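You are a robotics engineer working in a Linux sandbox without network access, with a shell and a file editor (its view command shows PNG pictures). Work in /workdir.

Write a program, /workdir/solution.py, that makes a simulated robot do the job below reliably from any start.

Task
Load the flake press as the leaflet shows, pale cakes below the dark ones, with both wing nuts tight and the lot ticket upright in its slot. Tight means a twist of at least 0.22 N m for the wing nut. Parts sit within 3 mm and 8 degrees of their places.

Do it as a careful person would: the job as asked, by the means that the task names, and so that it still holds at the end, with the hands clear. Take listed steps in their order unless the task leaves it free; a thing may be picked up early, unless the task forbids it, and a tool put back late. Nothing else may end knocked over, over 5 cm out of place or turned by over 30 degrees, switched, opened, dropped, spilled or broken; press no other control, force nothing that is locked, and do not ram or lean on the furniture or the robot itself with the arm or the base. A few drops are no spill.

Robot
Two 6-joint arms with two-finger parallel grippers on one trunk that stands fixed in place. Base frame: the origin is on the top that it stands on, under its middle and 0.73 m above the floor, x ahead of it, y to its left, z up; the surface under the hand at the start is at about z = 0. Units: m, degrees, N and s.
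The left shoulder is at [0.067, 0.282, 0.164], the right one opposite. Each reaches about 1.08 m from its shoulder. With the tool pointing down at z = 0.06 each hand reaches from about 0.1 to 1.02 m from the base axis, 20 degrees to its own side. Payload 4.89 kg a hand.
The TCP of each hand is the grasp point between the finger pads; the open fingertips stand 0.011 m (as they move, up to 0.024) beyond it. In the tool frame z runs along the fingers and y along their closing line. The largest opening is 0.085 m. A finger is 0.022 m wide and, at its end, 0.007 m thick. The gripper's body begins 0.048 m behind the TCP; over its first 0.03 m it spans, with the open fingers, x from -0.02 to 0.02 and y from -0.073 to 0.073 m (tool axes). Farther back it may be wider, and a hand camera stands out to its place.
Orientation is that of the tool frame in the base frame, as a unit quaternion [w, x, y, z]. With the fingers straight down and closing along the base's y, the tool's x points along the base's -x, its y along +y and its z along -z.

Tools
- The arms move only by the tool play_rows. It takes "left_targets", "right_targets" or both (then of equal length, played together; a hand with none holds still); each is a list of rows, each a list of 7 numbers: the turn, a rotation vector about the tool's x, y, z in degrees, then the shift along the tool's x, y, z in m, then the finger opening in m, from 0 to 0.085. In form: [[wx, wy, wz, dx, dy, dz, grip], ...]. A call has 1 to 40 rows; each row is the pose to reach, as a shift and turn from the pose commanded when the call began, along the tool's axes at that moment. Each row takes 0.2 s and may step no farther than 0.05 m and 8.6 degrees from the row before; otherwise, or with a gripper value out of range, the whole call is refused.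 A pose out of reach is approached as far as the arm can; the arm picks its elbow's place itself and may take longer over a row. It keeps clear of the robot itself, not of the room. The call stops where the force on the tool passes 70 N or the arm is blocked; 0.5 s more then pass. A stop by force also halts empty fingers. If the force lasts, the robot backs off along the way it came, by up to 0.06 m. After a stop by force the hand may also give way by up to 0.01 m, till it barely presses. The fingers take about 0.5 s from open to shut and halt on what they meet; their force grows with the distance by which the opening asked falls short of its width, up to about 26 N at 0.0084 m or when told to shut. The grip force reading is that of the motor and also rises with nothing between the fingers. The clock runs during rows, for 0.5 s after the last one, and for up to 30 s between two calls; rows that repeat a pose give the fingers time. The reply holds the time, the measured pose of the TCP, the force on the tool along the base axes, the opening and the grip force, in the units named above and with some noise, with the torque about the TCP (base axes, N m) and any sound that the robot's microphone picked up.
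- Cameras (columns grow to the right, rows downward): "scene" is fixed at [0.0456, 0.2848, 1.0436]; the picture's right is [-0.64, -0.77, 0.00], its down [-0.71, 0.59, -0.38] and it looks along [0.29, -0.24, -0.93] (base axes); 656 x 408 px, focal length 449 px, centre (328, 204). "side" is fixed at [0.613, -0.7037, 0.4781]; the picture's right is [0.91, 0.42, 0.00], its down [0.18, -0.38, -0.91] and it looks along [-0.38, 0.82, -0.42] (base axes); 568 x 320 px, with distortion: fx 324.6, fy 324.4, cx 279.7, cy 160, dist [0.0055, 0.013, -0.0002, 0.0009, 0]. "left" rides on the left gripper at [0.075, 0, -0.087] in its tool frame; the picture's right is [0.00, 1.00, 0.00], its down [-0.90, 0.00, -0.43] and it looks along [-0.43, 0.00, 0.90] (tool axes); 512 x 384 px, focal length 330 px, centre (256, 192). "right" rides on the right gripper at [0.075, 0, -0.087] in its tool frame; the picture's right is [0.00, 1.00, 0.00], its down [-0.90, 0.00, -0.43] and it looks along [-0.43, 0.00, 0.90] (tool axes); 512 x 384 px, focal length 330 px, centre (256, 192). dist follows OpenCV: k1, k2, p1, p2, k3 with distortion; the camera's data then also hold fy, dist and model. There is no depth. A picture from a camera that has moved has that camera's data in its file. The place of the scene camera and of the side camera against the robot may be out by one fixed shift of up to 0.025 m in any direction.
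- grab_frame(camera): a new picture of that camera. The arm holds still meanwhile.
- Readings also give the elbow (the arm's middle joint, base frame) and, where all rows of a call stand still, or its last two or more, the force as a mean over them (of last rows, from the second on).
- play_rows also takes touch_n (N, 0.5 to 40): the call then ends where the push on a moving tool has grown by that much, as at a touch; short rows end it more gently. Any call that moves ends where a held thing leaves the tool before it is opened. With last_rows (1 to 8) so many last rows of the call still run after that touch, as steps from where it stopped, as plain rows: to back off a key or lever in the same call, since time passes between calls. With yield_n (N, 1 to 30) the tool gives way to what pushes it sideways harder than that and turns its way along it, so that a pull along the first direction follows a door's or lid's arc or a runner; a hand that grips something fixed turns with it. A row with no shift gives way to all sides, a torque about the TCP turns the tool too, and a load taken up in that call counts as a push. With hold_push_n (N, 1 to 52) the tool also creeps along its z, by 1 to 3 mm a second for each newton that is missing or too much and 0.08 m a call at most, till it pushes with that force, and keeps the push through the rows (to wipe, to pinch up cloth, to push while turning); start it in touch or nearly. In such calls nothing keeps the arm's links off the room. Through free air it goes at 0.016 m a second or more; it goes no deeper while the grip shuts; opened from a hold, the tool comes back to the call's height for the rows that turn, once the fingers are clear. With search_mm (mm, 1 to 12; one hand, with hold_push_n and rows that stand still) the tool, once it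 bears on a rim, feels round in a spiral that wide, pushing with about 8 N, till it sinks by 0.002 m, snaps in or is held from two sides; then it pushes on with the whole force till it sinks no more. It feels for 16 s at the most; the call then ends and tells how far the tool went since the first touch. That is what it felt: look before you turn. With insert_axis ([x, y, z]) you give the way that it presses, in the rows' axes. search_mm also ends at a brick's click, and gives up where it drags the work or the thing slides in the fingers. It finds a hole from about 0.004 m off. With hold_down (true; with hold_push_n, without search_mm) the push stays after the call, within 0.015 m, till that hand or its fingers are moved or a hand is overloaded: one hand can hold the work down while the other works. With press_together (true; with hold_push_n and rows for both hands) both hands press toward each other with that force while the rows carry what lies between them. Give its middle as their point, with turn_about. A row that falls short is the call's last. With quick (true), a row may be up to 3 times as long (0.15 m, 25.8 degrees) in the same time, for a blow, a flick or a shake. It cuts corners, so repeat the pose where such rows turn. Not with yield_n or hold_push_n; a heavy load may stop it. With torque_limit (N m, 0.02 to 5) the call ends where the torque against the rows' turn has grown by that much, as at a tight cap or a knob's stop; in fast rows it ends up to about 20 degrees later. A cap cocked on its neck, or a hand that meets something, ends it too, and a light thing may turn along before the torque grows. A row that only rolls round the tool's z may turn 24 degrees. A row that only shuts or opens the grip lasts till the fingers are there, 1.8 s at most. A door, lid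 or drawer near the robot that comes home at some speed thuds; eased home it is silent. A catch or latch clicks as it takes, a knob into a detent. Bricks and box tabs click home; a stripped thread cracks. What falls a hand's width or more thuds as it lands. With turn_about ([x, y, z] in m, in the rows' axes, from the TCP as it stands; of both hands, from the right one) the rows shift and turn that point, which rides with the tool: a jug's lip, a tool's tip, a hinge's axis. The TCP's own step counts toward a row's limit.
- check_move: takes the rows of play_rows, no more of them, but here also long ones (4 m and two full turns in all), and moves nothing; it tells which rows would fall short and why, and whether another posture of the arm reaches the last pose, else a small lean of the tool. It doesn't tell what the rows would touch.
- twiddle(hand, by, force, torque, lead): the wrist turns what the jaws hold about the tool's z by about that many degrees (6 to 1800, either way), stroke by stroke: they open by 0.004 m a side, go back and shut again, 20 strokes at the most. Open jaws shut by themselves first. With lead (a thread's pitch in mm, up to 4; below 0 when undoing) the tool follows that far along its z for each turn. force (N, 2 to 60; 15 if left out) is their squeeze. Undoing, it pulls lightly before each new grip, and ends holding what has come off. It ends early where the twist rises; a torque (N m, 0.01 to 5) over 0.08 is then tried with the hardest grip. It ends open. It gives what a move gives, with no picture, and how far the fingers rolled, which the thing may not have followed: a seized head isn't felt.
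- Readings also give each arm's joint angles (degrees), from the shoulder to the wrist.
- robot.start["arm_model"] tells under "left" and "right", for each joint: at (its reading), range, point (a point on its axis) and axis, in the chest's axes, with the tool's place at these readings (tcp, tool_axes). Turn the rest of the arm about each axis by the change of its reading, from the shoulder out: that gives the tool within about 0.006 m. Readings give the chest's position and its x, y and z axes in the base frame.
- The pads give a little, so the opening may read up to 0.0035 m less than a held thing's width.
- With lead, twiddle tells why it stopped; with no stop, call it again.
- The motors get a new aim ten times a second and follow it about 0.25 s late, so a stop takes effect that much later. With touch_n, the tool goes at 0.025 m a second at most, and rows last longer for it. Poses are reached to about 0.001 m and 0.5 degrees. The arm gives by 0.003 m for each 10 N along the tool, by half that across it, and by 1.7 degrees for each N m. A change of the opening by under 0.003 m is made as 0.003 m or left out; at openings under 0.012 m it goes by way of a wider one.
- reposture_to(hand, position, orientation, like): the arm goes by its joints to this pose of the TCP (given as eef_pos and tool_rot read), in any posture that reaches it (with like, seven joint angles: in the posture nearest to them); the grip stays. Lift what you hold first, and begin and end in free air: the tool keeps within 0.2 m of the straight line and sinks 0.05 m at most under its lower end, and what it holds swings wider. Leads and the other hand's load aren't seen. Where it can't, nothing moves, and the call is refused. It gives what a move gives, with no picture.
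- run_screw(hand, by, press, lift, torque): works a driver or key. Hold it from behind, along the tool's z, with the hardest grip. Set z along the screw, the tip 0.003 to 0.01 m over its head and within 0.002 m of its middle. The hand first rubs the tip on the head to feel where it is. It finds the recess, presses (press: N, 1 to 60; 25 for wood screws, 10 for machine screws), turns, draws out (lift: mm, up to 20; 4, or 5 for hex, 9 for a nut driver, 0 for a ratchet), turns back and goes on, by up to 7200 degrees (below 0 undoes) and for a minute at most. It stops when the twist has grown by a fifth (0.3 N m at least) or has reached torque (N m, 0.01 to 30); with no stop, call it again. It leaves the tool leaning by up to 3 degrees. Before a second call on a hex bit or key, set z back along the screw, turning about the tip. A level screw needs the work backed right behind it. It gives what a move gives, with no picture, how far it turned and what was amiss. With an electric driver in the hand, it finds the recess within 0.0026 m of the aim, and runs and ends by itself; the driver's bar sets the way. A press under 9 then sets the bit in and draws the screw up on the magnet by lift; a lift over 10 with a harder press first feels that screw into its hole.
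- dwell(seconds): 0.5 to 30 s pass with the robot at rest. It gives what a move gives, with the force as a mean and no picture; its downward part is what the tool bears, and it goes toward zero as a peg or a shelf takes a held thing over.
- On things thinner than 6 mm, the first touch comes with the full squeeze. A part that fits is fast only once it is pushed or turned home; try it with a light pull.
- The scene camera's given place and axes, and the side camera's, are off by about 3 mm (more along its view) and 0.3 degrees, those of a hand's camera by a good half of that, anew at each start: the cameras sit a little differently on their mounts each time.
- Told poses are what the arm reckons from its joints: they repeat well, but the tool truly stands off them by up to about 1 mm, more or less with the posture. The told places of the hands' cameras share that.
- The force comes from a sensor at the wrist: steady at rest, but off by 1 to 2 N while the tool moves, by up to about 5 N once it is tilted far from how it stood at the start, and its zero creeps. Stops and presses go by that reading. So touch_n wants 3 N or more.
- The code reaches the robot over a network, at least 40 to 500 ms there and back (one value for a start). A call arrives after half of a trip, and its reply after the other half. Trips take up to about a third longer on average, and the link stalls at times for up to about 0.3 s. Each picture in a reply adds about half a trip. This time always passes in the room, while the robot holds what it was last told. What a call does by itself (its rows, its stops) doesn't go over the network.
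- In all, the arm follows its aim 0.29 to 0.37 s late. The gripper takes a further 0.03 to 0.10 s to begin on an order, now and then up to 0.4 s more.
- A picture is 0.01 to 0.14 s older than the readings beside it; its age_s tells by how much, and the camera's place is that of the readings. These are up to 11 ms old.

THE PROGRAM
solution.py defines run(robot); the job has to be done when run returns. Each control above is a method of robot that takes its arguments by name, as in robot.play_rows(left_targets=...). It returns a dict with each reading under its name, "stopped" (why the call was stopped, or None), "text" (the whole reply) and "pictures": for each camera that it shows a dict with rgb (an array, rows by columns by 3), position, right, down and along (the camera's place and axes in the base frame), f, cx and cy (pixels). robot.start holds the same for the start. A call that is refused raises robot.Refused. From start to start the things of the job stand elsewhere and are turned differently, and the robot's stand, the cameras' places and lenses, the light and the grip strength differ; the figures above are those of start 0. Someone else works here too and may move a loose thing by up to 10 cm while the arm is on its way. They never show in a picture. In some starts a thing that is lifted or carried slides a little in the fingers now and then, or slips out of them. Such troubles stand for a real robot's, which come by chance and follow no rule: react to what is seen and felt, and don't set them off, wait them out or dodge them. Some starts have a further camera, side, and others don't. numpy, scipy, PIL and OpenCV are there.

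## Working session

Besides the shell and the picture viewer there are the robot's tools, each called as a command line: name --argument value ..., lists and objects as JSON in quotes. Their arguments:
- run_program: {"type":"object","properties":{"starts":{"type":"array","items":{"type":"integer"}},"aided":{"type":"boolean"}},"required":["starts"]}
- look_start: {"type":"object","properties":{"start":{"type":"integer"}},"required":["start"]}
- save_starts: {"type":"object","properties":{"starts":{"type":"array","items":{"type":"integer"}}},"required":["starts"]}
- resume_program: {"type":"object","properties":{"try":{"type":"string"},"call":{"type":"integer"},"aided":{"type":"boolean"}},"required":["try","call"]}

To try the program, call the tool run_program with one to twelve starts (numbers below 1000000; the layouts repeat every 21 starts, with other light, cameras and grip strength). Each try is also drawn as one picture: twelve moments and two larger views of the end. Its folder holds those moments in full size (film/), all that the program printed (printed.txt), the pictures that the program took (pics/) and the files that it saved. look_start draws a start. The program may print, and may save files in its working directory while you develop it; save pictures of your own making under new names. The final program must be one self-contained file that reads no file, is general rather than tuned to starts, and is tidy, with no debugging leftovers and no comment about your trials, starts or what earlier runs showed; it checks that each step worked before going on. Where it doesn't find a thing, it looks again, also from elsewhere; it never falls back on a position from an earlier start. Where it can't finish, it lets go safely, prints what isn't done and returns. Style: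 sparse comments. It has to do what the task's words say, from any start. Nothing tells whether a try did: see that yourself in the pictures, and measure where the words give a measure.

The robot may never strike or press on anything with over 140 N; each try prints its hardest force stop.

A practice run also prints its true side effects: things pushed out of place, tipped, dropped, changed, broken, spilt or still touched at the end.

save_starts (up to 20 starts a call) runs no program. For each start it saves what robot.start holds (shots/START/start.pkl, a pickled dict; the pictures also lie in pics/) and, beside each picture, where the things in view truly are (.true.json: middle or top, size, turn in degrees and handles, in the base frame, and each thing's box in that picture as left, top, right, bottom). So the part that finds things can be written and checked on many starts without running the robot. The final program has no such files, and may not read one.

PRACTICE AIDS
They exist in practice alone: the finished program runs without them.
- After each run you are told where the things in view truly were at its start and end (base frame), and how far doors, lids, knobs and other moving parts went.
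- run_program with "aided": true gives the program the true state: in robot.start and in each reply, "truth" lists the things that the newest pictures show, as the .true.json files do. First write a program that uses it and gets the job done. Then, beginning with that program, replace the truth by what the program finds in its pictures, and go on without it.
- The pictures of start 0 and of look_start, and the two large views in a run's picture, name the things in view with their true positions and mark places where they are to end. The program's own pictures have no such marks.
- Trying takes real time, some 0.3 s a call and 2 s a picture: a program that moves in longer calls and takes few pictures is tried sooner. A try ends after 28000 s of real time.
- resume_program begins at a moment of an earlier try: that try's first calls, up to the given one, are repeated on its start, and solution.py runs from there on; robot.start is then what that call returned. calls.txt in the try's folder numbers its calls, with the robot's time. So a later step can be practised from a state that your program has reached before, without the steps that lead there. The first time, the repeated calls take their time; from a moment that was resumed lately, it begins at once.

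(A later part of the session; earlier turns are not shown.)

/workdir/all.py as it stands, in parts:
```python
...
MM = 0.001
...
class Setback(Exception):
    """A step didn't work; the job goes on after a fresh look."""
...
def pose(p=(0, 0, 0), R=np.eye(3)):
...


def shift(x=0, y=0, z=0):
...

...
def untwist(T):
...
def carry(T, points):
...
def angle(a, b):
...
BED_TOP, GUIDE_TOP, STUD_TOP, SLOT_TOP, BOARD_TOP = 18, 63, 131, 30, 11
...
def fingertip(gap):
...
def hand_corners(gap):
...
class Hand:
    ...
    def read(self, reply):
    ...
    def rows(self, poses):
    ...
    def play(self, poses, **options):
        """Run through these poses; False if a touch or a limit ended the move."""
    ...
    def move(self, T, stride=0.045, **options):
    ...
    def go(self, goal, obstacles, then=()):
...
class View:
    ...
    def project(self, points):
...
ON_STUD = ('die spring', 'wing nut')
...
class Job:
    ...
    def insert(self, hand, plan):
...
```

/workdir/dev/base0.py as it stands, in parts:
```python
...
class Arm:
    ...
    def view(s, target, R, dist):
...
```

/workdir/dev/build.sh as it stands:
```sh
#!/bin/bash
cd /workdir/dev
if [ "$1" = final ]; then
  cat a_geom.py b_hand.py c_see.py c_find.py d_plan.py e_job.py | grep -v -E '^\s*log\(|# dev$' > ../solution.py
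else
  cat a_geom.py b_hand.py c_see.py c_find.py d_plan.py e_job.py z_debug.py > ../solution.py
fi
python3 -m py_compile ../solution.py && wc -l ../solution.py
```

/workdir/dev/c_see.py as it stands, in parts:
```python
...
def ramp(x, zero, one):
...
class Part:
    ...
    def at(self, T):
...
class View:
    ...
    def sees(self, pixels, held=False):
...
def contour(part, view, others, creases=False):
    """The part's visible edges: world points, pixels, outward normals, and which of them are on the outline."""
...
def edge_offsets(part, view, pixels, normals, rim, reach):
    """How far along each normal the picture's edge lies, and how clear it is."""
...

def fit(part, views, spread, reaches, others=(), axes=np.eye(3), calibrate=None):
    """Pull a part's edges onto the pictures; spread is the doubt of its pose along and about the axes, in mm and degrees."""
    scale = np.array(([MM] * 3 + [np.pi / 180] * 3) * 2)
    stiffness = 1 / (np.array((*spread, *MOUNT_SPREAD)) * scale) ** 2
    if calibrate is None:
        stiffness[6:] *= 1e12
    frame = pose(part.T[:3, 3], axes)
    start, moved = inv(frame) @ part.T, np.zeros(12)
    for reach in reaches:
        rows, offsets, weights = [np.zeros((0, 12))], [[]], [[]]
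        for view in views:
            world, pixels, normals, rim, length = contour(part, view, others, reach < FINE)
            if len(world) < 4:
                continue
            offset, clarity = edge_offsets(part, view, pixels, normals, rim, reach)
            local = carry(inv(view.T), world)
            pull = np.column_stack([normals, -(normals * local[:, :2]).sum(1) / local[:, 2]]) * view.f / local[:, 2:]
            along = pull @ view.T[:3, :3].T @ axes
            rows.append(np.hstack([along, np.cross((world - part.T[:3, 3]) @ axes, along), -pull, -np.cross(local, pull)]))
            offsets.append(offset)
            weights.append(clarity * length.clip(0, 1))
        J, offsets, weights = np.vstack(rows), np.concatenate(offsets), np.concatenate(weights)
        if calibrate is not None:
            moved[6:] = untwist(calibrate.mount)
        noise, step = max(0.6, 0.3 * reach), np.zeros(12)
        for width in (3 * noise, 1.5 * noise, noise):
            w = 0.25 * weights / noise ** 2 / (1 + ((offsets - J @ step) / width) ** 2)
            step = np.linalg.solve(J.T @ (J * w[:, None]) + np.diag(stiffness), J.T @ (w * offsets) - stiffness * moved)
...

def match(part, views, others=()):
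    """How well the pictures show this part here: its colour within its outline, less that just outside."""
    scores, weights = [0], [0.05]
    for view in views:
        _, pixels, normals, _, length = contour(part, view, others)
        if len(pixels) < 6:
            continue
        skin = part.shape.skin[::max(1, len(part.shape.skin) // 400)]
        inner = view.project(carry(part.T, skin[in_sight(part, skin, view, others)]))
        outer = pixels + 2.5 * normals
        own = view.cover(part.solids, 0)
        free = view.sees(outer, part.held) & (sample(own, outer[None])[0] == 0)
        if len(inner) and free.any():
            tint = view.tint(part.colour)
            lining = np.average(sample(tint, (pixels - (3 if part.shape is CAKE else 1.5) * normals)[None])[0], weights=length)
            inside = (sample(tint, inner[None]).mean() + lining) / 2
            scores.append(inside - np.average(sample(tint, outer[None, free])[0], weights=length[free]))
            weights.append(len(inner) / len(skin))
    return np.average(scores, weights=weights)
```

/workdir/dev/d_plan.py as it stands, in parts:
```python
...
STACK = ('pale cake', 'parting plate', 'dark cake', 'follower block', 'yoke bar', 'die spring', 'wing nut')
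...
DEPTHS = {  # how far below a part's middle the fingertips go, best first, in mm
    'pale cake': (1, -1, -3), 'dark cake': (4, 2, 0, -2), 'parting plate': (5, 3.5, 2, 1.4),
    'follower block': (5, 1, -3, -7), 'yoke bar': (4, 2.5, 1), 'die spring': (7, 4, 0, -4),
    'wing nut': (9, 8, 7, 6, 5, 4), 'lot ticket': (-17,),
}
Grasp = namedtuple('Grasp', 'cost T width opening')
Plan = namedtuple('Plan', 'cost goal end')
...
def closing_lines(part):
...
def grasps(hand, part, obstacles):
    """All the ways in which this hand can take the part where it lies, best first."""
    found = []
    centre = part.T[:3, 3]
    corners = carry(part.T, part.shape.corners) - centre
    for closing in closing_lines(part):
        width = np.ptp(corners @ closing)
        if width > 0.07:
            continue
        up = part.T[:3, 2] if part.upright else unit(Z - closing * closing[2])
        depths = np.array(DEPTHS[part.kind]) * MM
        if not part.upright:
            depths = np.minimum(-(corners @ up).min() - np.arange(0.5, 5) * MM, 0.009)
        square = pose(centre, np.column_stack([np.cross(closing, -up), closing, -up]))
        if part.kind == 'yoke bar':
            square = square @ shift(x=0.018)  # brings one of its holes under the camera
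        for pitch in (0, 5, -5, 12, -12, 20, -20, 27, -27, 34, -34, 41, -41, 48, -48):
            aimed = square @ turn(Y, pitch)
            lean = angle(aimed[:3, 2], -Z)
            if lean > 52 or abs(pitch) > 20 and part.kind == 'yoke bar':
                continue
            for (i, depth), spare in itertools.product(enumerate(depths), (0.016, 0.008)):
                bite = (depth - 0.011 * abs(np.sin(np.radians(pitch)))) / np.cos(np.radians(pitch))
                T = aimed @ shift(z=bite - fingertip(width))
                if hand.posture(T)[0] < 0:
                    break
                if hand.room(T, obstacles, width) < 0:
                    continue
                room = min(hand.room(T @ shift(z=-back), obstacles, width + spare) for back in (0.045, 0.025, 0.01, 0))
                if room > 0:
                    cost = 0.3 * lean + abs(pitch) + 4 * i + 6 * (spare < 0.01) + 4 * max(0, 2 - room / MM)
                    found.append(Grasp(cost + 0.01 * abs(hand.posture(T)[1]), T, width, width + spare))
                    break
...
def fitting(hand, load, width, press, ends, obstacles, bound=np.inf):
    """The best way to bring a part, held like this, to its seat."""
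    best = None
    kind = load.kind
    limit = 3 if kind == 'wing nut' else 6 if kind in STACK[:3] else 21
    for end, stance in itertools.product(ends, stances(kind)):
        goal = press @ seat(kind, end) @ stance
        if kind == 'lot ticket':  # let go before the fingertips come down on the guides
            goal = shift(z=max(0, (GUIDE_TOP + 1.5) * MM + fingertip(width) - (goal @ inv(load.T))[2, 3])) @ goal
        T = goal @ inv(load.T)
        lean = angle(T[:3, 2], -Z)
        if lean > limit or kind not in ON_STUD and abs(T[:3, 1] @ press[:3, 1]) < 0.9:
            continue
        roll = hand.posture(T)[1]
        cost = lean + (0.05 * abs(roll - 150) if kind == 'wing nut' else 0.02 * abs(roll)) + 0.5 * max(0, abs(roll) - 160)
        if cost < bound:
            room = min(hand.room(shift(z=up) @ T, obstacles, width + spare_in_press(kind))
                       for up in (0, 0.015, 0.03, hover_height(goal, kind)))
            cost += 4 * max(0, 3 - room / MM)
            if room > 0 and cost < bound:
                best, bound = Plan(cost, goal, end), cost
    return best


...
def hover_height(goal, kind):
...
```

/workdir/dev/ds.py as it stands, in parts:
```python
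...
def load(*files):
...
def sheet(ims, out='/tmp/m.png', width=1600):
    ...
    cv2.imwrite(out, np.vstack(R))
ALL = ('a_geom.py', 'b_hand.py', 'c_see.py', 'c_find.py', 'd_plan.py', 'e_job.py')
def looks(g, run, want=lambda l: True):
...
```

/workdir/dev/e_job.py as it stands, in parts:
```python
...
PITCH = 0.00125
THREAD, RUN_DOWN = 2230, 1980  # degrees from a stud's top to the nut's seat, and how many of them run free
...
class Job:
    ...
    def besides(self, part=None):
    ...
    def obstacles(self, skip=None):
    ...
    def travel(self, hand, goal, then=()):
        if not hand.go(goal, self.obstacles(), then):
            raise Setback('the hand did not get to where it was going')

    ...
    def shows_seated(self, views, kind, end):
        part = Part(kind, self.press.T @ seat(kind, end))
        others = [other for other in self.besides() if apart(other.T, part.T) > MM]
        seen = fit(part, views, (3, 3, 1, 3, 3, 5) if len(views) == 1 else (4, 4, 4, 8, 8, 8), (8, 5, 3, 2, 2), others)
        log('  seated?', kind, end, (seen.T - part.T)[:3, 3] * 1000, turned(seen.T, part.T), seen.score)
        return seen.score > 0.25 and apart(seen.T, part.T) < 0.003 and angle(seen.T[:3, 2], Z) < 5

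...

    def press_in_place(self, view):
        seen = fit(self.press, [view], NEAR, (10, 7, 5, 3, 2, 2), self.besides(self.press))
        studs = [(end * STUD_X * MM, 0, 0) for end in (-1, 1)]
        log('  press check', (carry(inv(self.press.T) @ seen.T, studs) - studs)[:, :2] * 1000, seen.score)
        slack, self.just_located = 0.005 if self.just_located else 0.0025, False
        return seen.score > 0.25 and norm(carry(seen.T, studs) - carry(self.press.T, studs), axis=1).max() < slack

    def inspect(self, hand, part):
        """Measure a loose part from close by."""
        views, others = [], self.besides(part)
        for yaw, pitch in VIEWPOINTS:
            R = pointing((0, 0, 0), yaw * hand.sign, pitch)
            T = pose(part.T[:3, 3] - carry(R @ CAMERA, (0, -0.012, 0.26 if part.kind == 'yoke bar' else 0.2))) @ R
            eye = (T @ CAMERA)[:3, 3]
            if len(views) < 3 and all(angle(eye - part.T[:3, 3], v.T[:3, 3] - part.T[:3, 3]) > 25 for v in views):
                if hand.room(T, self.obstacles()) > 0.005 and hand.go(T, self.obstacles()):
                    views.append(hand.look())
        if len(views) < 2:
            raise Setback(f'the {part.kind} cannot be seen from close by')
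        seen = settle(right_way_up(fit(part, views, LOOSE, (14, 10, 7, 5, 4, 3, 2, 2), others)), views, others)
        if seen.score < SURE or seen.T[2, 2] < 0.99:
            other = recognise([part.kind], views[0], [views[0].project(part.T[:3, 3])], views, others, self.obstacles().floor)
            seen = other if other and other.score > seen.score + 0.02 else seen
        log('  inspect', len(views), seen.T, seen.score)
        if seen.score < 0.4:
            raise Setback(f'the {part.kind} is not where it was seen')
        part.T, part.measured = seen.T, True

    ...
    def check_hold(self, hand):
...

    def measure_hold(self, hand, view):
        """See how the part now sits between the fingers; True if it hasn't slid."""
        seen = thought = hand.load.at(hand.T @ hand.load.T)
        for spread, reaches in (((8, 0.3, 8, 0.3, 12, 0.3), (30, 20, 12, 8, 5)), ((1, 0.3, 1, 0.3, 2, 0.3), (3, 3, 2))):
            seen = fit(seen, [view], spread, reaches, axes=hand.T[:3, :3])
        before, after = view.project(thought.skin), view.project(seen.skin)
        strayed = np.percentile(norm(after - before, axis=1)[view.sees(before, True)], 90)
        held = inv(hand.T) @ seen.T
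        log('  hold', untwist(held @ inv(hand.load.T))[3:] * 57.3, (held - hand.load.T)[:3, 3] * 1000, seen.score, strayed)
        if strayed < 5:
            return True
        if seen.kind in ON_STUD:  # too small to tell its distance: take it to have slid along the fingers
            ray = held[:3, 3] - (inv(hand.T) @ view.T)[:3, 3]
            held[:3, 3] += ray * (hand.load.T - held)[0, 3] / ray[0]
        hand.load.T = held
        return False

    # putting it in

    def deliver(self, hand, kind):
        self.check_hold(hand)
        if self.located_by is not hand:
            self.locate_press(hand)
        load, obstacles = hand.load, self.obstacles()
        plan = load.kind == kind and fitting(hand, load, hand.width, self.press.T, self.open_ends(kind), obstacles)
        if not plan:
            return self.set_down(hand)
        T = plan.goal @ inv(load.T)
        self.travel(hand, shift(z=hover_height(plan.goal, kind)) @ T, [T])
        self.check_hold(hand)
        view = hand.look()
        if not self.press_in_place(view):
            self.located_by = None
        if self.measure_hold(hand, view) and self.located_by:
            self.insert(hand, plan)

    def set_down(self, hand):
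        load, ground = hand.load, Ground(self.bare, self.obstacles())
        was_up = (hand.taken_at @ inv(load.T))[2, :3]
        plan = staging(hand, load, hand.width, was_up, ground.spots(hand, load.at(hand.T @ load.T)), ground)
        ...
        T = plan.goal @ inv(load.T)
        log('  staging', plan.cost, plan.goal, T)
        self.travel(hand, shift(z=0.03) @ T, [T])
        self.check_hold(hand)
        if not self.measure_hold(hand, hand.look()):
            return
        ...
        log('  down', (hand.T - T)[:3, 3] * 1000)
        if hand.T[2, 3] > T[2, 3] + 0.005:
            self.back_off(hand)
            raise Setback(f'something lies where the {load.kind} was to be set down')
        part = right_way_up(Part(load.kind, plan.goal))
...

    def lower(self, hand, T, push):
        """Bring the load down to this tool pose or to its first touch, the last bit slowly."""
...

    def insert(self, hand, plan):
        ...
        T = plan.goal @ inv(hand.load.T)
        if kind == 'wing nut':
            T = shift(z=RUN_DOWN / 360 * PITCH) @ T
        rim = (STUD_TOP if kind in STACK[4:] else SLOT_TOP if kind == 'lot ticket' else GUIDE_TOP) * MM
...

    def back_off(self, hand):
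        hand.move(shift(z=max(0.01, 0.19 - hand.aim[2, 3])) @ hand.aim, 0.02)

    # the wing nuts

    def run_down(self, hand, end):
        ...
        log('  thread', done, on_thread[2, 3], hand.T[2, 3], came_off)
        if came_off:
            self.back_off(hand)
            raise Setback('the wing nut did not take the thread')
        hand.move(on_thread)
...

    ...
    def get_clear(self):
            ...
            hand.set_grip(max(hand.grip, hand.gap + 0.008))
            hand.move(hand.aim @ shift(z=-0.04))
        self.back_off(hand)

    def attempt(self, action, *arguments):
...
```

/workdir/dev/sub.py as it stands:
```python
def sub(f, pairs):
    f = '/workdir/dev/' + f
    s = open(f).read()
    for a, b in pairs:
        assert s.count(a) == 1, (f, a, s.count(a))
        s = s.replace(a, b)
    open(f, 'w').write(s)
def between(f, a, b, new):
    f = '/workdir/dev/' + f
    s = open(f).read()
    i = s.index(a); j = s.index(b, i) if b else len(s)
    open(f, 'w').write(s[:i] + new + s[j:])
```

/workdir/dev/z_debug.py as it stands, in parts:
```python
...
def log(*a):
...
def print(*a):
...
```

```bash
cd /workdir/dev; cat > /tmp/t11.py <<'E'
import sys; sys.path.insert(0,'/workdir/dev')
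from ds import *
g=load(*ALL); globals().update(g)
ims=[]
for l,v in looks(g,'020_start110',lambda l:l['tag']=='locate_press' and l['call']<50):
    im=cv2.resize(v.raw[...,::-1],None,fx=2,fy=2,interpolation=cv2.INTER_CUBIC)
    px=v.project(l['P'].skin)*2; a=(px.min(0)-10).clip(0).astype(int); b=(px.max(0)+10).astype(int)
    ims.append((255*(im[a[1]:b[1],a[0]:b[0]]/255.)**0.6).astype(np.uint8))
sheet(ims[:4],width=1500)
E
python3 /tmp/t11.py
```

```text
(no output)
```

View /tmp/m.png

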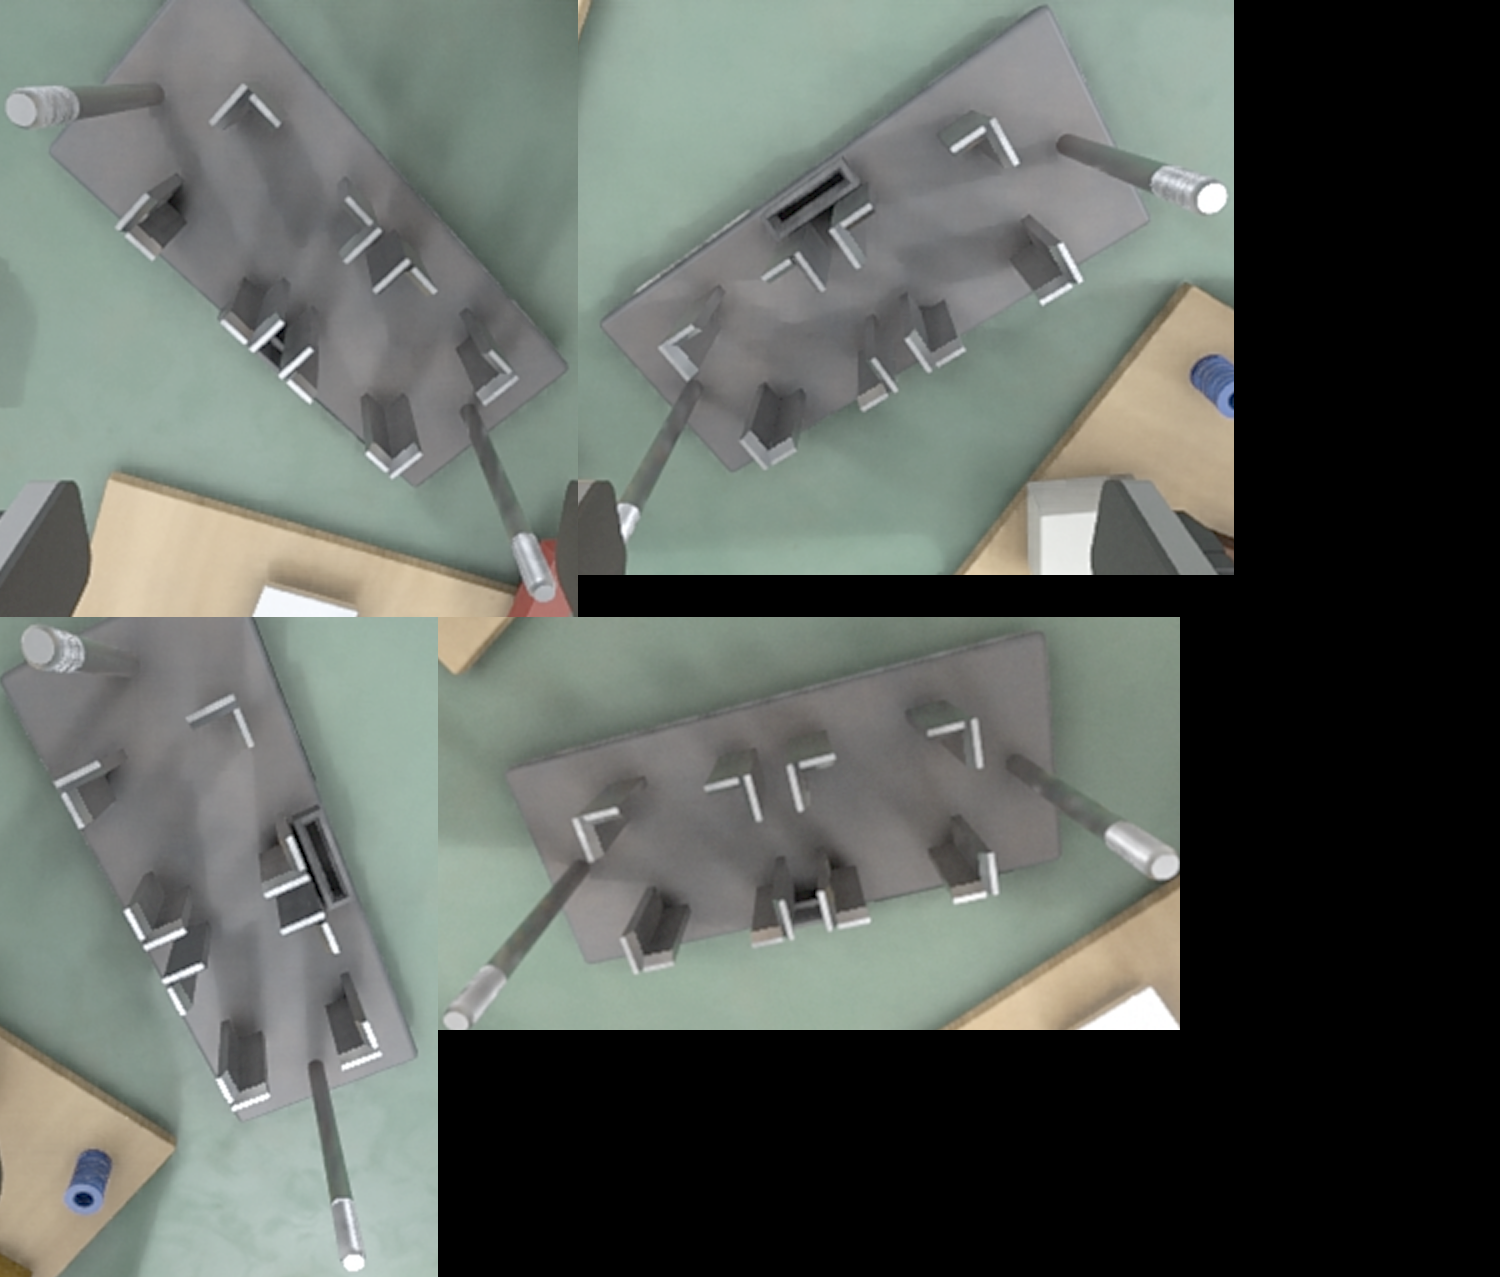

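```bash
cd /workdir/dev; python3 - <<'E'
from sub import *
sub('c_see.py', [
("others=(), axes=np.eye(3), calibrate=None):", "others=(), frame=None, calibrate=None):"),
("spread is the doubt of its pose along and about the axes, in mm and degrees.", "spread is the doubt of its pose along and about the frame's axes (mm, degrees)."),
("    frame = pose(part.T[:3, 3], axes)\n", "    frame = pose(part.T[:3, 3]) if frame is None else frame\n"),
("""            along = pull @ view.T[:3, :3].T @ axes
            rows.append(np.hstack([along, np.cross((world - part.T[:3, 3]) @ axes, along), -pull, -np.cross(local, pull)]))
""", """            along, lever = pull @ view.T[:3, :3].T @ frame[:3, :3], carry(inv(frame), world) - moved[:3]
            rows.append(np.hstack([along, np.cross(lever, along), -pull, -np.cross(local, pull)]))
"""),
("""def match(part, views, others=()):""", '''def edge_share(part, view, others):
    """What share of a part's visible edges the picture bears out; all of them if too few can be seen to tell."""
    _, pixels, normals, rim, length = contour(part, view, others, creases=True)
    if length.clip(0, 1).sum() < 50:
        return 1
    offset, clarity = edge_offsets(part, view, pixels, normals, rim, 3)
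    return np.average(clarity * ramp(np.abs(offset), 2, 1), weights=length.clip(0, 1))


def match(part, views, others=()):'''),
])
sub('d_plan.py', [
("'pale cake': (1, -1, -3), 'dark cake': (4, 2, 0, -2)", "'pale cake': (5, 3, 1, -1, -3), 'dark cake': (6, 4, 2, 0, -2)"),
("'follower block': (5, 1, -3, -7)", "'follower block': (7, 3, -1, -4, -7)"),
("'lot ticket': (-17,),\n}\n", "'lot ticket': (-15,),\n}\nLOWEST_TIPS = {'pale cake': 25, 'lot ticket': GUIDE_TOP + 1.5}  # any lower, and the fingers would come down on the guides\n"),
("""        if kind == 'lot ticket':  # let go before the fingertips come down on the guides
            goal = shift(z=max(0, (GUIDE_TOP + 1.5) * MM + fingertip(width) - (goal @ inv(load.T))[2, 3])) @ goal
""", """        tips = carry(goal @ inv(load.T), hand_corners(width)[:2])[..., 2].min()
        goal = shift(z=max(0, LOWEST_TIPS.get(kind, 0) * MM - tips)) @ goal
"""),
("""    centre = part.T[:3, 3]
    corners = carry(part.T, part.shape.corners) - centre
    for closing in closing_lines(part):
        width = np.ptp(corners @ closing)
""", """    corners = carry(part.T, part.shape.corners)
    for closing in closing_lines(part):
        width = np.ptp(corners @ closing)
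"""),
("""        depths = np.array(DEPTHS[part.kind]) * MM
        if not part.upright:
            depths = np.minimum(-(corners @ up).min() - np.arange(0.5, 5) * MM, 0.009)
""", """        centre, depths, aside = part.T[:3, 3], np.array(DEPTHS[part.kind]) * MM, 0
        if not part.upright and part.kind == 'wing nut':  # by its wing tips, with the pads' lower corners
            centre, aside = carry(part.T, 0.0058 * Z), 0.008
            centre[2] -= 0.015 * abs(part.T[2, 0])
        if not part.upright:
            depths = np.minimum(((centre - corners) @ up).max() - np.arange(0.9, 1.6 if aside else 5, 0.6) * MM, 0.009)
"""),
("""                bite = (depth - 0.011 * abs(np.sin(np.radians(pitch)))) / np.cos(np.radians(pitch))
                T = aimed @ shift(z=bite - fingertip(width))
""", """                bite = (depth - (0.011 - aside) * abs(np.sin(np.radians(pitch)))) / np.cos(np.radians(pitch))
                T = aimed @ shift(x=aside * np.sign(pitch), z=bite - fingertip(width))
"""),
])
between('e_job.py', "    def press_in_place(self", "    def inspect(self", '''    def press_in_place(self, view):
        others = self.besides(self.press)
        seen = fit(self.press, [view], (0.7, 0.7, 0.01, 0.01, 0.01, 0.4), (3, 2), others)
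        log('  press check', edge_share(seen, view, others))
        trusted, self.just_located = self.just_located, False
        return trusted or edge_share(seen, view, others) > 0.25

''')
between('e_job.py', "    def measure_hold(self", "    # putting it in", '''    def measure_hold(self, hand, view):
        """See whether the part has slid along the fingers or turned between them; True if it hasn't."""
        seen = thought = hand.load.at(hand.T @ hand.load.T)
        pads = hand.T @ shift(z=fingertip(hand.width) - 0.005)
        for spread, reaches in (((0.01, 0.3, 8, 0.3, 12, 0.3), (30, 20, 12, 8, 5)), ((0.01, 0.3, 1, 0.3, 2, 0.3), (3, 3, 2))):
            seen = fit(seen, [view], spread, reaches, frame=pads)
        before, after = view.project(thought.skin), view.project(seen.skin)
        strayed = np.percentile(norm(after - before, axis=1)[view.sees(before, True)], 90)
        held = inv(hand.T) @ seen.T
        log('  hold', untwist(held @ inv(hand.load.T))[3:] * 57.3, (held - hand.load.T)[:3, 3] * 1000, seen.score, strayed)
        if strayed >= 5:
            hand.load.T = held
        return strayed < 5

''')
between('e_job.py', "    def lower(self", "        if kind == 'wing nut':\n            self.run_down", '''    def lower(self, hand, T, push, beyond=0.003):
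        """Bring the load down to its first touch, the last bit slowly; how far above this tool pose it stopped."""
        if hand.move(shift(z=0.003) @ T, 0.004, touch_n=push):
            hand.move(shift(z=-beyond) @ T, MM, touch_n=3)
        self.check_hold(hand)
        return hand.T[2, 3] - T[2, 3]

    def insert(self, hand, plan):
        kind = hand.load.kind
        goal = shift(z=RUN_DOWN / 360 * PITCH * (kind == 'wing nut')) @ plan.goal
        T = goal @ inv(hand.load.T)
        rim = (STUD_TOP if kind in STACK[4:] else SLOT_TOP if kind == 'lot ticket' else GUIDE_TOP) * MM - Part(kind, goal).foot
        home = np.clip(rim - 0.003, 0.0015, 0.012)  # a part that has slid in the fingers lands early
        beyond = 0.003 * (kind not in LOWEST_TIPS)
        hand.move(shift(z=hand.aim[2, 3] - T[2, 3]) @ T)
        above = self.lower(hand, T, 5 if kind in ('wing nut', 'lot ticket') else 8, beyond)
        log('  lowered', above * 1000, rim * 1000, hand.force, (hand.T - T)[:2, 3] * 1000)
        for _ in range(1 if kind == 'wing nut' else 2):
            if above < min(home, 0.003):
                break
            if above > rim - 0.003:
                hand.play([hand.aim] * 2, hold_push_n=8, search_mm=4)
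                log('  search', [l for l in hand.reply['text'].split('\\n') if 'first touch' in l])
            T[:2, 3] = hand.T[:2, 3]
            above = self.lower(hand, T, 12, beyond)
            log('  again', above * 1000, hand.force)
        if above >= home and kind != 'wing nut':
            raise Setback(f'the {kind} does not go home')
''')
sub('e_job.py', [
("angle(seen.T[:3, 2], Z) < 5", "angle(seen.T[:3, 2], Z) < 8"),
("""        if not hand.go(goal, self.obstacles(), then):
            raise""", """        arrived = hand.go(goal, self.obstacles(), then)
        self.check_hold(hand)
        if not arrived:
            raise"""),
("""        self.travel(hand, shift(z=hover_height(plan.goal, kind)) @ T, [T])
        self.check_hold(hand)
""", """        self.travel(hand, shift(z=hover_height(plan.goal, kind)) @ T, [T])
"""),
("""        self.travel(hand, shift(z=0.03) @ T, [T])
        self.check_hold(hand)
""", """        self.travel(hand, shift(z=0.03) @ T, [T])
"""),
("""        if hand.T[2, 3] > T[2, 3] + 0.005:
            self.back_off(hand)
""", """        if hand.T[2, 3] > T[2, 3] + 0.008:
"""),
("""        if came_off:
            self.back_off(hand)
""", """        if came_off:
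"""),
("""            self.back_off(hand)
""" if False else """    def back_off(self, hand):
        hand.move(shift(z=max(0.01, 0.19 - hand.aim[2, 3])) @ hand.aim, 0.02)

""", ""),
("""            hand.move(hand.aim @ shift(z=-0.04))
        self.back_off(hand)
""", """            hand.move(hand.aim @ shift(z=-0.04))
        hand.move(shift(z=max(0.01, 0.19 - hand.aim[2, 3])) @ hand.aim, 0.02)
"""),
])
E
./build.sh; cat > /tmp/t12.py <<'E'
import sys; sys.path.insert(0,'/workdir/dev')
from ds import *
import re
g=load(*ALL); globals().update(g)
for run in sys.argv[1:]:
    true={int(m.group(1)):m.group(2) for m in re.finditer(r'\[(\d+)\]\s+TRUE hold .*? (\[.*)',open(f'/workdir/runs/{run}/log.txt').read())}
    lastk=None;n=0;small=[]
    for l,v in looks(g,run,lambda l:l['tag'] in('deliver','set_down')):
        k=l['load'][0]
        n=n+1 if k==lastk else 0; lastk=k
        if n>2: continue
        h=v.hand; h.width=h.gap; out=[]
        g['log']=lambda *a: out.extend(a)
        Job.measure_hold(None,h,v)
        if out[-1]>3.5: print(run[-3:],l['call'],k[:8],out[1].round(1),out[2].round(1),'%.2f %.1f'%tuple(out[3:]),'TRUE',true.get(l['call']))
        else: small.append(round(out[-1],1))
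    print(np.array(small))
E
python3 /tmp/t12.py 020_start105 020_start106 020_start108 020_start110 020_start111
```

```text
1563 ../solution.py
105 100 pale cak [0.1 3.5 0. ] [ 0.7 -0.4  1.5] 0.58 5.1 TRUE [0.9, -0.6, 0.5] tilt 1
105 264 dark cak [-0.   5.5  0.3] [ 0.2  0.2 -2.4] 0.51 7.6 TRUE [-0.8, -0.3, 0.0] tilt 0
[1.9 1.2 2.  1.3 3.5 1.7 2.7 1.5 2.5 1.8 2. ]
106 196 dark cak [0.  4.8 0.2] [ 0.1  0.3 -1.3] 0.52 5.3 TRUE [0.2, 0.0, -0.2] tilt 0
106 220 dark cak [-0.  -0.1  0. ] [-0.3 -0.2  5.8] 0.59 9.4 TRUE [0.7, -0.3, 4.9] tilt 1
106 318 yoke bar [-0.   2.3 -0.2] [ 0.1 -0.   2.8] 0.76 8.5 TRUE [0.1, 0.2, 2.7] tilt 2
106 821 wing nut [-0.1 -5.7 -0. ] [ 0.2 -0.4  1.2] 0.71 5.2 TRUE [0.6, 0.0, 0.7] tilt 7
[0.4 1.1 2.7 3.  1.2 0.5 2.3 1.6 2.  1.  0.6 2.1 0.9 2.  0.6]
108 196 dark cak [-0.1  4.  -0.1] [ 0.1  0.2 -0.6] 0.53 3.7 TRUE [0.6, 0.6, 0.1] tilt 0
108 220 dark cak [ 0.   2.3 -0.1] [-0.   0.4  3.4] 0.57 7.0 TRUE [0.3, 0.3, 4.0] tilt 0
108 306 yoke bar [ 0.   3.8 -0.1] [0.1 0.5 4.8] 0.79 14.6 TRUE [1.3, -0.1, 4.3] tilt 4
108 427 wing nut [-0.1 -0.2  0.1] [ 0.  -0.7  2.1] 0.58 4.0 TRUE [-0.9, -0.6, 2.6] tilt 0
[1.  1.3 0.4 2.  2.1 0.7 1.7 2.7 1.2 0.5 1.8 3.5 1.6 1. ]
110 194 dark cak [ 0.1  3.5 -0.2] [ 0.1 -0.3 -1.1] 0.54 4.4 TRUE [-0.6, -0.1, -0.5] tilt 0
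[1.4 1.2 1.9 1.4 2.6 1.8 1.5 2.1 1.8 0.6 0.6 2.4 0.9 1.6 1.3]
111 54 pale cak [ -0.  -13.1   0.1] [-1.3  0.2  8.8] 0.65 16.2 TRUE [-1.4, 0.3, 8.3] tilt 9
[3.3 0.7 2.2 2.3 2.7 2.1 1.6 2.2 1.6 1.8 1.4 0.5 3.2]
```

```bash
cd /workdir/dev; python3 - <<'E'
from sub import *
sub('e_job.py', [
("""        for spread, reaches in (((0.01, 0.3, 8, 0.3, 12, 0.3), (30, 20, 12, 8, 5)), ((0.01, 0.3, 1, 0.3, 2, 0.3), (3, 3, 2))):
            seen = fit(seen, [view], spread, reaches, frame=pads)
""", """        across = 0.001 if seen.kind in ON_STUD else 1  # one picture doesn't tell a small part's distance
        for slack, tilt, reaches in ((8, 12, (30, 20, 12, 8, 5)), (1, 2, (3, 3, 2))):
            seen = fit(seen, [view], (across * slack, 0.3, slack, 0.3, tilt, 0.3), reaches, frame=pads)
"""),
])
E
./build.sh; python3 /tmp/t12.py 020_start105 020_start106 020_start108 020_start110 020_start111; /tmp/lg 020_start106 800 860 | grep -v "press check"
```

```text
1564 ../solution.py
105 100 pale cak [0.1 2.2 0. ] [ 0.6 -0.4  1.5] 0.58 4.4 TRUE [0.9, -0.6, 0.5] tilt 1
105 264 dark cak [-0.   1.   0.1] [-1.9 -0.7  1.2] 0.61 4.4 TRUE [-0.8, -0.3, 0.0] tilt 0
105 347 follower [-0.1  1.4  0.1] [-1.2 -0.7  0.5] 0.50 4.2 TRUE [-0.4, -0.1, -0.4] tilt 1
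105 371 follower [-0.   1.1 -0. ] [-1.9 -0.5  0.8] 0.68 5.0 TRUE [-1.0, -0.1, -0.5] tilt 0
105 433 yoke bar [-0.   0.5 -0. ] [ 0.9 -0.5  0.6] 0.78 3.8 TRUE [-1.3, -0.5, -0.2] tilt 0
[2.  3.2 2.  1.8 2.9 1.5 3.4 2.9]
106 220 dark cak [-0. -0.  0.] [-1.2 -0.2  6.8] 0.62 9.5 TRUE [0.7, -0.3, 4.9] tilt 1
106 247 follower [-0.2  1.3  0. ] [-1.2 -0.3  0.2] 0.56 4.1 TRUE [-0.4, -0.5, -1.2] tilt 1
106 306 yoke bar [-0.  -0.  -0.2] [-0.9 -0.3 -0.1] 0.75 3.8 TRUE [-0.6, 0.1, -0.5] tilt 0
106 318 yoke bar [-0.   2.1 -0.3] [-0.6 -0.   2.6] 0.75 6.9 TRUE [0.1, 0.2, 2.7] tilt 2
106 821 wing nut [-0.1 -5.7 -0. ] [ 0.2 -0.4  1.2] 0.71 5.2 TRUE [0.6, 0.0, 0.7] tilt 7
[1.9 1.9 2.8 3.1 1.3 2.7 0.4 2.1 1.1 0.6 2.1 0.9 2.  1.9]
108 220 dark cak [ 0.   0.6 -0. ] [-1.3  0.6  5.2] 0.61 7.0 TRUE [0.3, 0.3, 4.0] tilt 0
108 306 yoke bar [ 0.   4.  -0.1] [0.8 0.5 4.8] 0.78 15.7 TRUE [1.3, -0.1, 4.3] tilt 4
108 427 wing nut [-0.1 -0.2  0.1] [ 0.  -0.7  2.1] 0.58 4.0 TRUE [-0.9, -0.6, 2.6] tilt 0
[1.7 2.3 2.3 2.  1.9 2.7 0.6 2.3 1.9 1.3 0.5 1.8 3.5 1.6 1.1]
[1.4 1.5 2.  1.7 2.7 2.8 1.5 2.3 1.6 1.8 0.6 0.6 2.4 0.9 1.6 1.2]
111 54 pale cak [-0.1 -9.1  0.1] [-1.8  0.2  8.9] 0.68 13.5 TRUE [-1.4, 0.3, 8.3] tilt 9
[3.2 2.5 2.9 2.4 2.5 2.5 1.9 2.5 2.  1.8 1.4 0.5 3.2]
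[800] press right 3 <[315.3, -27.8, 0.0] yaw -14.1 tilt 0.0> 0.7485 [-1.7, -0.8, 0.0, 0.0, -0.1, -0.0]
[809]   inspect 3 <[266.4, -343.4, 21.5] yaw -17.1 tilt 0.0> 0.8095
[809]   grasp 16.68 <[269.9, -344.5, 38.6] yaw 162.9 tilt 168.0> 0.018
[812]   pre-grasp [-0.0, -0.2, 0.0] 0.7319 0.7544
[814]   gripped 0.0181 30.9 [-0.2, 0.1, 0.2]
[815] == wing nut wing nut
[815]   staging 2.4 <[326.0, -426.0, 10.5] yaw -0.0 tilt 0.0> <[329.5, -426.0, 27.8] yaw 180.0 tilt 168.0>
[818]   TRUE hold wing nut [0.2, -0.3, -0.3] tilt 1
[818]   hold [-0.1, 7.0, -0.1] [-2.3, -0.2, 2.1] 0.7468 5.922
[818] == wing nut wing nut
[818]   staging 1.004 <[326.0, -426.0, 10.5] yaw 0.1 tilt 0.1> <[327.3, -425.8, 27.1] yaw -180.0 tilt 175.0>
[821]   TRUE hold wing nut [0.6, 0.0, 0.7] tilt 7
[821]   hold [-0.1, -2.0, -0.0] [-1.7, -0.4, 3.2] 0.7351 2.509
[823]   down [0.1, -0.2, 1.6]
[825] == wing nut None
[834]   inspect 3 <[327.1, -426.4, 10.5] yaw 0.4 tilt 0.0> 0.8397
[834]   grasp 1.296 <[327.1, -426.4, 25.9] yaw -179.6 tilt 180.0> 0.018
[837]   pre-grasp [0.1, -0.0, 0.0] 0.009081 0.7945
[839]   gripped 0.0181 30.8 [-0.2, -0.1, 0.0]
[840] == wing nut wing nut
[844]   TRUE hold wing nut [0.8, -0.3, -0.2] tilt 1
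[844]   hold [0.0, -1.1, 0.1] [-0.0, 0.4, 0.5] 0.7012 1.923
[847]   lowered 1.159 3.065 [-1.9, 0.3, -0.2] [0.1, 0.1]
[850]   thread 303.8 0.1528 0.1528 False
```

run_program --starts '[109,111,112,114]' --aided true

```text
start 109: the program ran to its end; ended at 452 s after 263 calls; force stops 0; side effects: none; picture: runs/021_start109/film.png
truly, at the start (base frame, m): press bed middle [0.357, 0.109, 0.065], turned 176.0 degrees; pale leaf cake middle [0.316, 0.304, 0.019], turned -18.0 degrees; dark leaf cake middle [0.336, 0.4, 0.019], turned 130.0 degrees; parting plate middle [0.312, -0.085, 0.023], turned -90.0 degrees; follower block middle [0.428, 0.392, 0.025], turned -11.0 degrees; die spring middle [0.399, 0.244, 0.024], turned -144.0 degrees; pale leaf cake middle [0.204, 0.22, 0.019], turned 148.0 degrees; dark leaf cake middle [0.228, 0.311, 0.019], turned 22.0 degrees; parting plate middle [0.312, -0.17, 0.023], turned -90.0 degrees; follower block middle [0.397, 0.315, 0.025], turned -90.0 degrees; die spring middle [0.326, 0.187, 0.009], turned -179.0 degrees; yoke bar middle [0.428, -0.177, 0.017], turned 87.0 degrees; lot ticket middle [0.315, -0.235, 0.036], turned -180.0 degrees; wing nut middle [0.255, -0.106, 0.022], turned -98.0 degrees; wing nut middle [0.374, -0.238, 0.022], turned 52.0 degrees; flake press leaflet middle [0.583, 0.082, 0.133], turned -91.0 degrees
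truly, at the end (base frame, m): press bed middle [0.357, 0.109, 0.065], turned 176.0 degrees; pale leaf cake middle [0.32, 0.111, 0.026], turned -4.0 degrees; dark leaf cake middle [0.336, 0.4, 0.019], turned 129.0 degrees; parting plate middle [0.199, 0.033, 0.003], turned -90.0 degrees; follower block middle [0.428, 0.392, 0.025], turned -11.0 degrees; die spring middle [0.399, 0.244, 0.024], turned -144.0 degrees; pale leaf cake middle [0.393, 0.107, 0.026], turned 86.0 degrees; dark leaf cake middle [0.228, 0.311, 0.019], turned 22.0 degrees; parting plate middle [0.392, 0.107, 0.037], turned 176.0 degrees; follower block middle [0.397, 0.315, 0.025], turned -90.0 degrees; die spring middle [0.326, 0.187, 0.009], turned -179.0 degrees; yoke bar middle [0.428, -0.177, 0.017], turned 87.0 degrees; lot ticket middle [0.315, -0.235, 0.036], turned -180.0 degrees; wing nut middle [0.255, -0.106, 0.022], turned -98.0 degrees; wing nut middle [0.374, -0.238, 0.022], turned 52.0 degrees; filter flannel middle [0.425, -0.403, 0.02], its own corners [[0.413, -0.408, 0.001], [0.348, -0.49, 0.01], [0.378, -0.491, 0.041], [0.548, -0.341, 0.001]], 26% lying open
[263] Not done: 1 x parting plate not in place, 2 x dark cake not in place, 2 x follower block not in place, 1 x yoke bar not in place, 2 x die spring not in place, 2 x wing nut not in place, 1 x lot ticket not in place, wing nuts not tight

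start 111: the program ran to its end; ended at 1390 s after 794 calls; force stops 0; side effects: none; picture: runs/021_start111/film.png
truly, at the start (base frame, m): press bed middle [0.338, -0.063, 0.065], turned -90.0 degrees; pale leaf cake middle [0.218, 0.241, 0.019], turned 0.0 degrees; dark leaf cake middle [0.315, 0.25, 0.019], turned -95.0 degrees; parting plate middle [0.312, -0.235, 0.023], turned -90.0 degrees; follower block middle [0.44, 0.24, 0.022], turned 103.0 degrees; die spring middle [0.282, 0.069, 0.024], turned 80.0 degrees; pale leaf cake middle [0.234, 0.146, 0.019], turned 110.0 degrees; dark leaf cake middle [0.328, 0.176, 0.019], turned -57.0 degrees; parting plate middle [0.312, -0.32, 0.023], turned -90.0 degrees; follower block middle [0.422, 0.117, 0.025], turned -144.0 degrees; die spring middle [0.334, 0.093, 0.024], turned 27.0 degrees; yoke bar middle [0.4, -0.3, 0.017], turned -90.0 degrees; lot ticket middle [0.315, -0.385, 0.036], turned 180.0 degrees; wing nut middle [0.203, -0.385, 0.022], turned 66.0 degrees; wing nut middle [0.171, -0.312, 0.007], turned -87.0 degrees; flake press leaflet middle [0.585, -0.094, 0.133], turned -91.0 degrees
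truly, at the end (base frame, m): press bed middle [0.338, -0.063, 0.065], turned -90.0 degrees; pale leaf cake middle [0.339, -0.027, 0.026], turned -90.0 degrees; dark leaf cake middle [0.338, -0.1, 0.047], turned -90.0 degrees; parting plate middle [0.339, -0.1, 0.036], turned 0.0 degrees; follower block middle [0.339, -0.1, 0.069], turned 0.0 degrees; die spring middle [0.339, -0.152, 0.108], turned 79.0 degrees; pale leaf cake middle [0.339, -0.099, 0.026], turned -90.0 degrees; dark leaf cake middle [0.338, -0.027, 0.047], turned -90.0 degrees; parting plate middle [0.339, -0.027, 0.036], turned 90.0 degrees; follower block middle [0.339, -0.027, 0.069], turned 180.0 degrees; die spring middle [0.339, 0.026, 0.108], turned 20.0 degrees; yoke bar middle [0.339, -0.064, 0.089], turned -90.0 degrees; lot ticket middle [0.3, -0.063, 0.043], turned -91.0 degrees; wing nut middle [0.338, 0.026, 0.131], turned 125.0 degrees; wing nut middle [0.338, -0.152, 0.131], turned -13.0 degrees; filter flannel middle [0.425, -0.553, 0.02], its own corners [[0.413, -0.558, 0.001], [0.348, -0.64, 0.01], [0.378, -0.641, 0.041], [0.548, -0.491, 0.001]], 26% lying open
[277] Setback: the yoke bar has been moved.
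[794] The press is loaded.

start 112: the program ran to its end; ended at 2000 s after 1387 calls; force stops 0; side effects: none; picture: runs/021_start112/film.png
truly, at the start (base frame, m): press bed middle [0.327, 0.074, 0.065], turned 20.0 degrees; pale leaf cake middle [0.205, 0.394, 0.019], turned -30.0 degrees; dark leaf cake middle [0.3, 0.38, 0.019], turned 158.0 degrees; parting plate middle [0.312, -0.085, 0.023], turned -90.0 degrees; follower block middle [0.415, 0.37, 0.025], turned -58.0 degrees; die spring middle [0.244, 0.187, 0.009], turned 0.0 degrees; pale leaf cake middle [0.206, 0.276, 0.019], turned -12.0 degrees; dark leaf cake middle [0.338, 0.273, 0.019], turned -88.0 degrees; parting plate middle [0.312, -0.17, 0.023], turned -90.0 degrees; follower block middle [0.444, 0.212, 0.021], turned 0.0 degrees; die spring middle [0.285, 0.264, 0.024], turned -21.0 degrees; yoke bar middle [0.4, -0.15, 0.017], turned -90.0 degrees; lot ticket middle [0.315, -0.235, 0.036], turned 180.0 degrees; wing nut middle [0.217, -0.086, 0.022], turned -130.0 degrees; wing nut middle [0.254, -0.242, 0.022], turned -89.0 degrees; flake press leaflet middle [0.595, 0.057, 0.133], turned -87.0 degrees
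truly, at the end (base frame, m): press bed middle [0.327, 0.074, 0.065], turned 20.0 degrees; pale leaf cake middle [0.36, 0.087, 0.026], turned -160.0 degrees; dark leaf cake middle [0.361, 0.086, 0.047], turned 110.0 degrees; parting plate middle [0.294, 0.062, 0.036], turned -70.0 degrees; follower block middle [0.361, 0.087, 0.069], turned -70.0 degrees; die spring middle [0.243, 0.044, 0.108], turned -178.0 degrees; pale leaf cake middle [0.293, 0.062, 0.026], turned 20.0 degrees; dark leaf cake middle [0.294, 0.062, 0.047], turned -70.0 degrees; parting plate middle [0.36, 0.087, 0.036], turned -160.0 degrees; follower block middle [0.294, 0.062, 0.069], turned 20.0 degrees; die spring middle [0.41, 0.105, 0.108], turned -40.0 degrees; yoke bar middle [0.327, 0.075, 0.089], turned -160.0 degrees; lot ticket middle [0.194, 0.151, 0.015], turned 0.0 degrees; wing nut middle [0.411, 0.105, 0.131], turned 34.0 degrees; wing nut middle [0.244, 0.043, 0.131], turned -83.0 degrees; filter flannel middle [0.425, -0.403, 0.02], its own corners [[0.413, -0.408, 0.001], [0.348, -0.49, 0.01], [0.378, -0.491, 0.041], [0.548, -0.341, 0.001]], 26% lying open
[441] Setback: the fingers missed the wing nut.
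[492] Setback: the fingers missed the wing nut.
[555] Setback: the fingers missed the wing nut.
[884] Setback: the lot ticket has slipped out of the fingers.
[935] Setback: the fingers missed the lot ticket.
[998] Setback: the fingers missed the lot ticket.
[1059] Setback: the lot ticket has been moved.
[1120] Setback: the lot ticket has been moved.
[1238] Setback: the fingers missed the lot ticket.
[1276] Setback: no lot ticket is in sight.
[1312] Setback: no lot ticket is in sight.
[1348] Setback: no lot ticket is in sight.
[1384] Setback: no lot ticket is in sight.
[1387] Not done: 1 x lot ticket not in place

start 114: the program ran to its end; ended at 1530 s after 845 calls; force stops 0; side effects: none; picture: runs/021_start114/film.png
truly, at the start (base frame, m): press bed middle [0.303, 0.059, 0.065], turned -159.0 degrees; pale leaf cake middle [0.216, 0.39, 0.019], turned -27.0 degrees; dark leaf cake middle [0.208, 0.228, 0.019], turned 46.0 degrees; parting plate middle [0.312, -0.085, 0.023], turned -90.0 degrees; follower block middle [0.305, 0.34, 0.025], turned -170.0 degrees; die spring middle [0.401, 0.269, 0.024], turned 57.0 degrees; pale leaf cake middle [0.233, 0.315, 0.019], turned -85.0 degrees; dark leaf cake middle [0.331, 0.246, 0.019], turned -125.0 degrees; parting plate middle [0.312, -0.17, 0.023], turned -90.0 degrees; follower block middle [0.412, 0.213, 0.025], turned 8.0 degrees; die spring middle [0.29, 0.411, 0.024], turned -145.0 degrees; yoke bar middle [0.4, -0.15, 0.017], turned -90.0 degrees; lot ticket middle [0.315, -0.235, 0.036], turned 180.0 degrees; wing nut middle [0.18, -0.172, 0.009], turned -91.0 degrees; wing nut middle [0.258, -0.205, 0.022], turned -79.0 degrees; flake press leaflet middle [0.586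, 0.041, 0.133], turned -90.0 degrees
truly, at the end (base frame, m): press bed middle [0.303, 0.058, 0.065], turned -159.0 degrees; pale leaf cake middle [0.27, 0.046, 0.026], turned 21.0 degrees; dark leaf cake middle [0.269, 0.045, 0.047], turned 111.0 degrees; parting plate middle [0.27, 0.045, 0.036], turned -69.0 degrees; follower block middle [0.27, 0.045, 0.069], turned -159.0 degrees; die spring middle [0.387, 0.09, 0.108], turned 38.0 degrees; pale leaf cake middle [0.337, 0.071, 0.026], turned 111.0 degrees; dark leaf cake middle [0.337, 0.071, 0.047], turned -69.0 degrees; parting plate middle [0.337, 0.071, 0.036], turned -159.0 degrees; follower block middle [0.337, 0.071, 0.069], turned 111.0 degrees; die spring middle [0.22, 0.026, 0.108], turned 137.0 degrees; yoke bar middle [0.304, 0.058, 0.089], turned -159.0 degrees; lot ticket middle [0.29, 0.093, 0.043], turned -159.0 degrees; wing nut middle [0.386, 0.09, 0.131], turned 104.0 degrees; wing nut middle [0.22, 0.026, 0.131], turned 30.0 degrees; filter flannel middle [0.425, -0.403, 0.02], its own corners [[0.413, -0.408, 0.001], [0.348, -0.49, 0.01], [0.378, -0.491, 0.041], [0.548, -0.341, 0.001]], 26% lying open
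[291] Setback: the follower block has slipped out of the fingers.
[541] Setback: the fingers missed the wing nut.
[845] The press is loaded.
```

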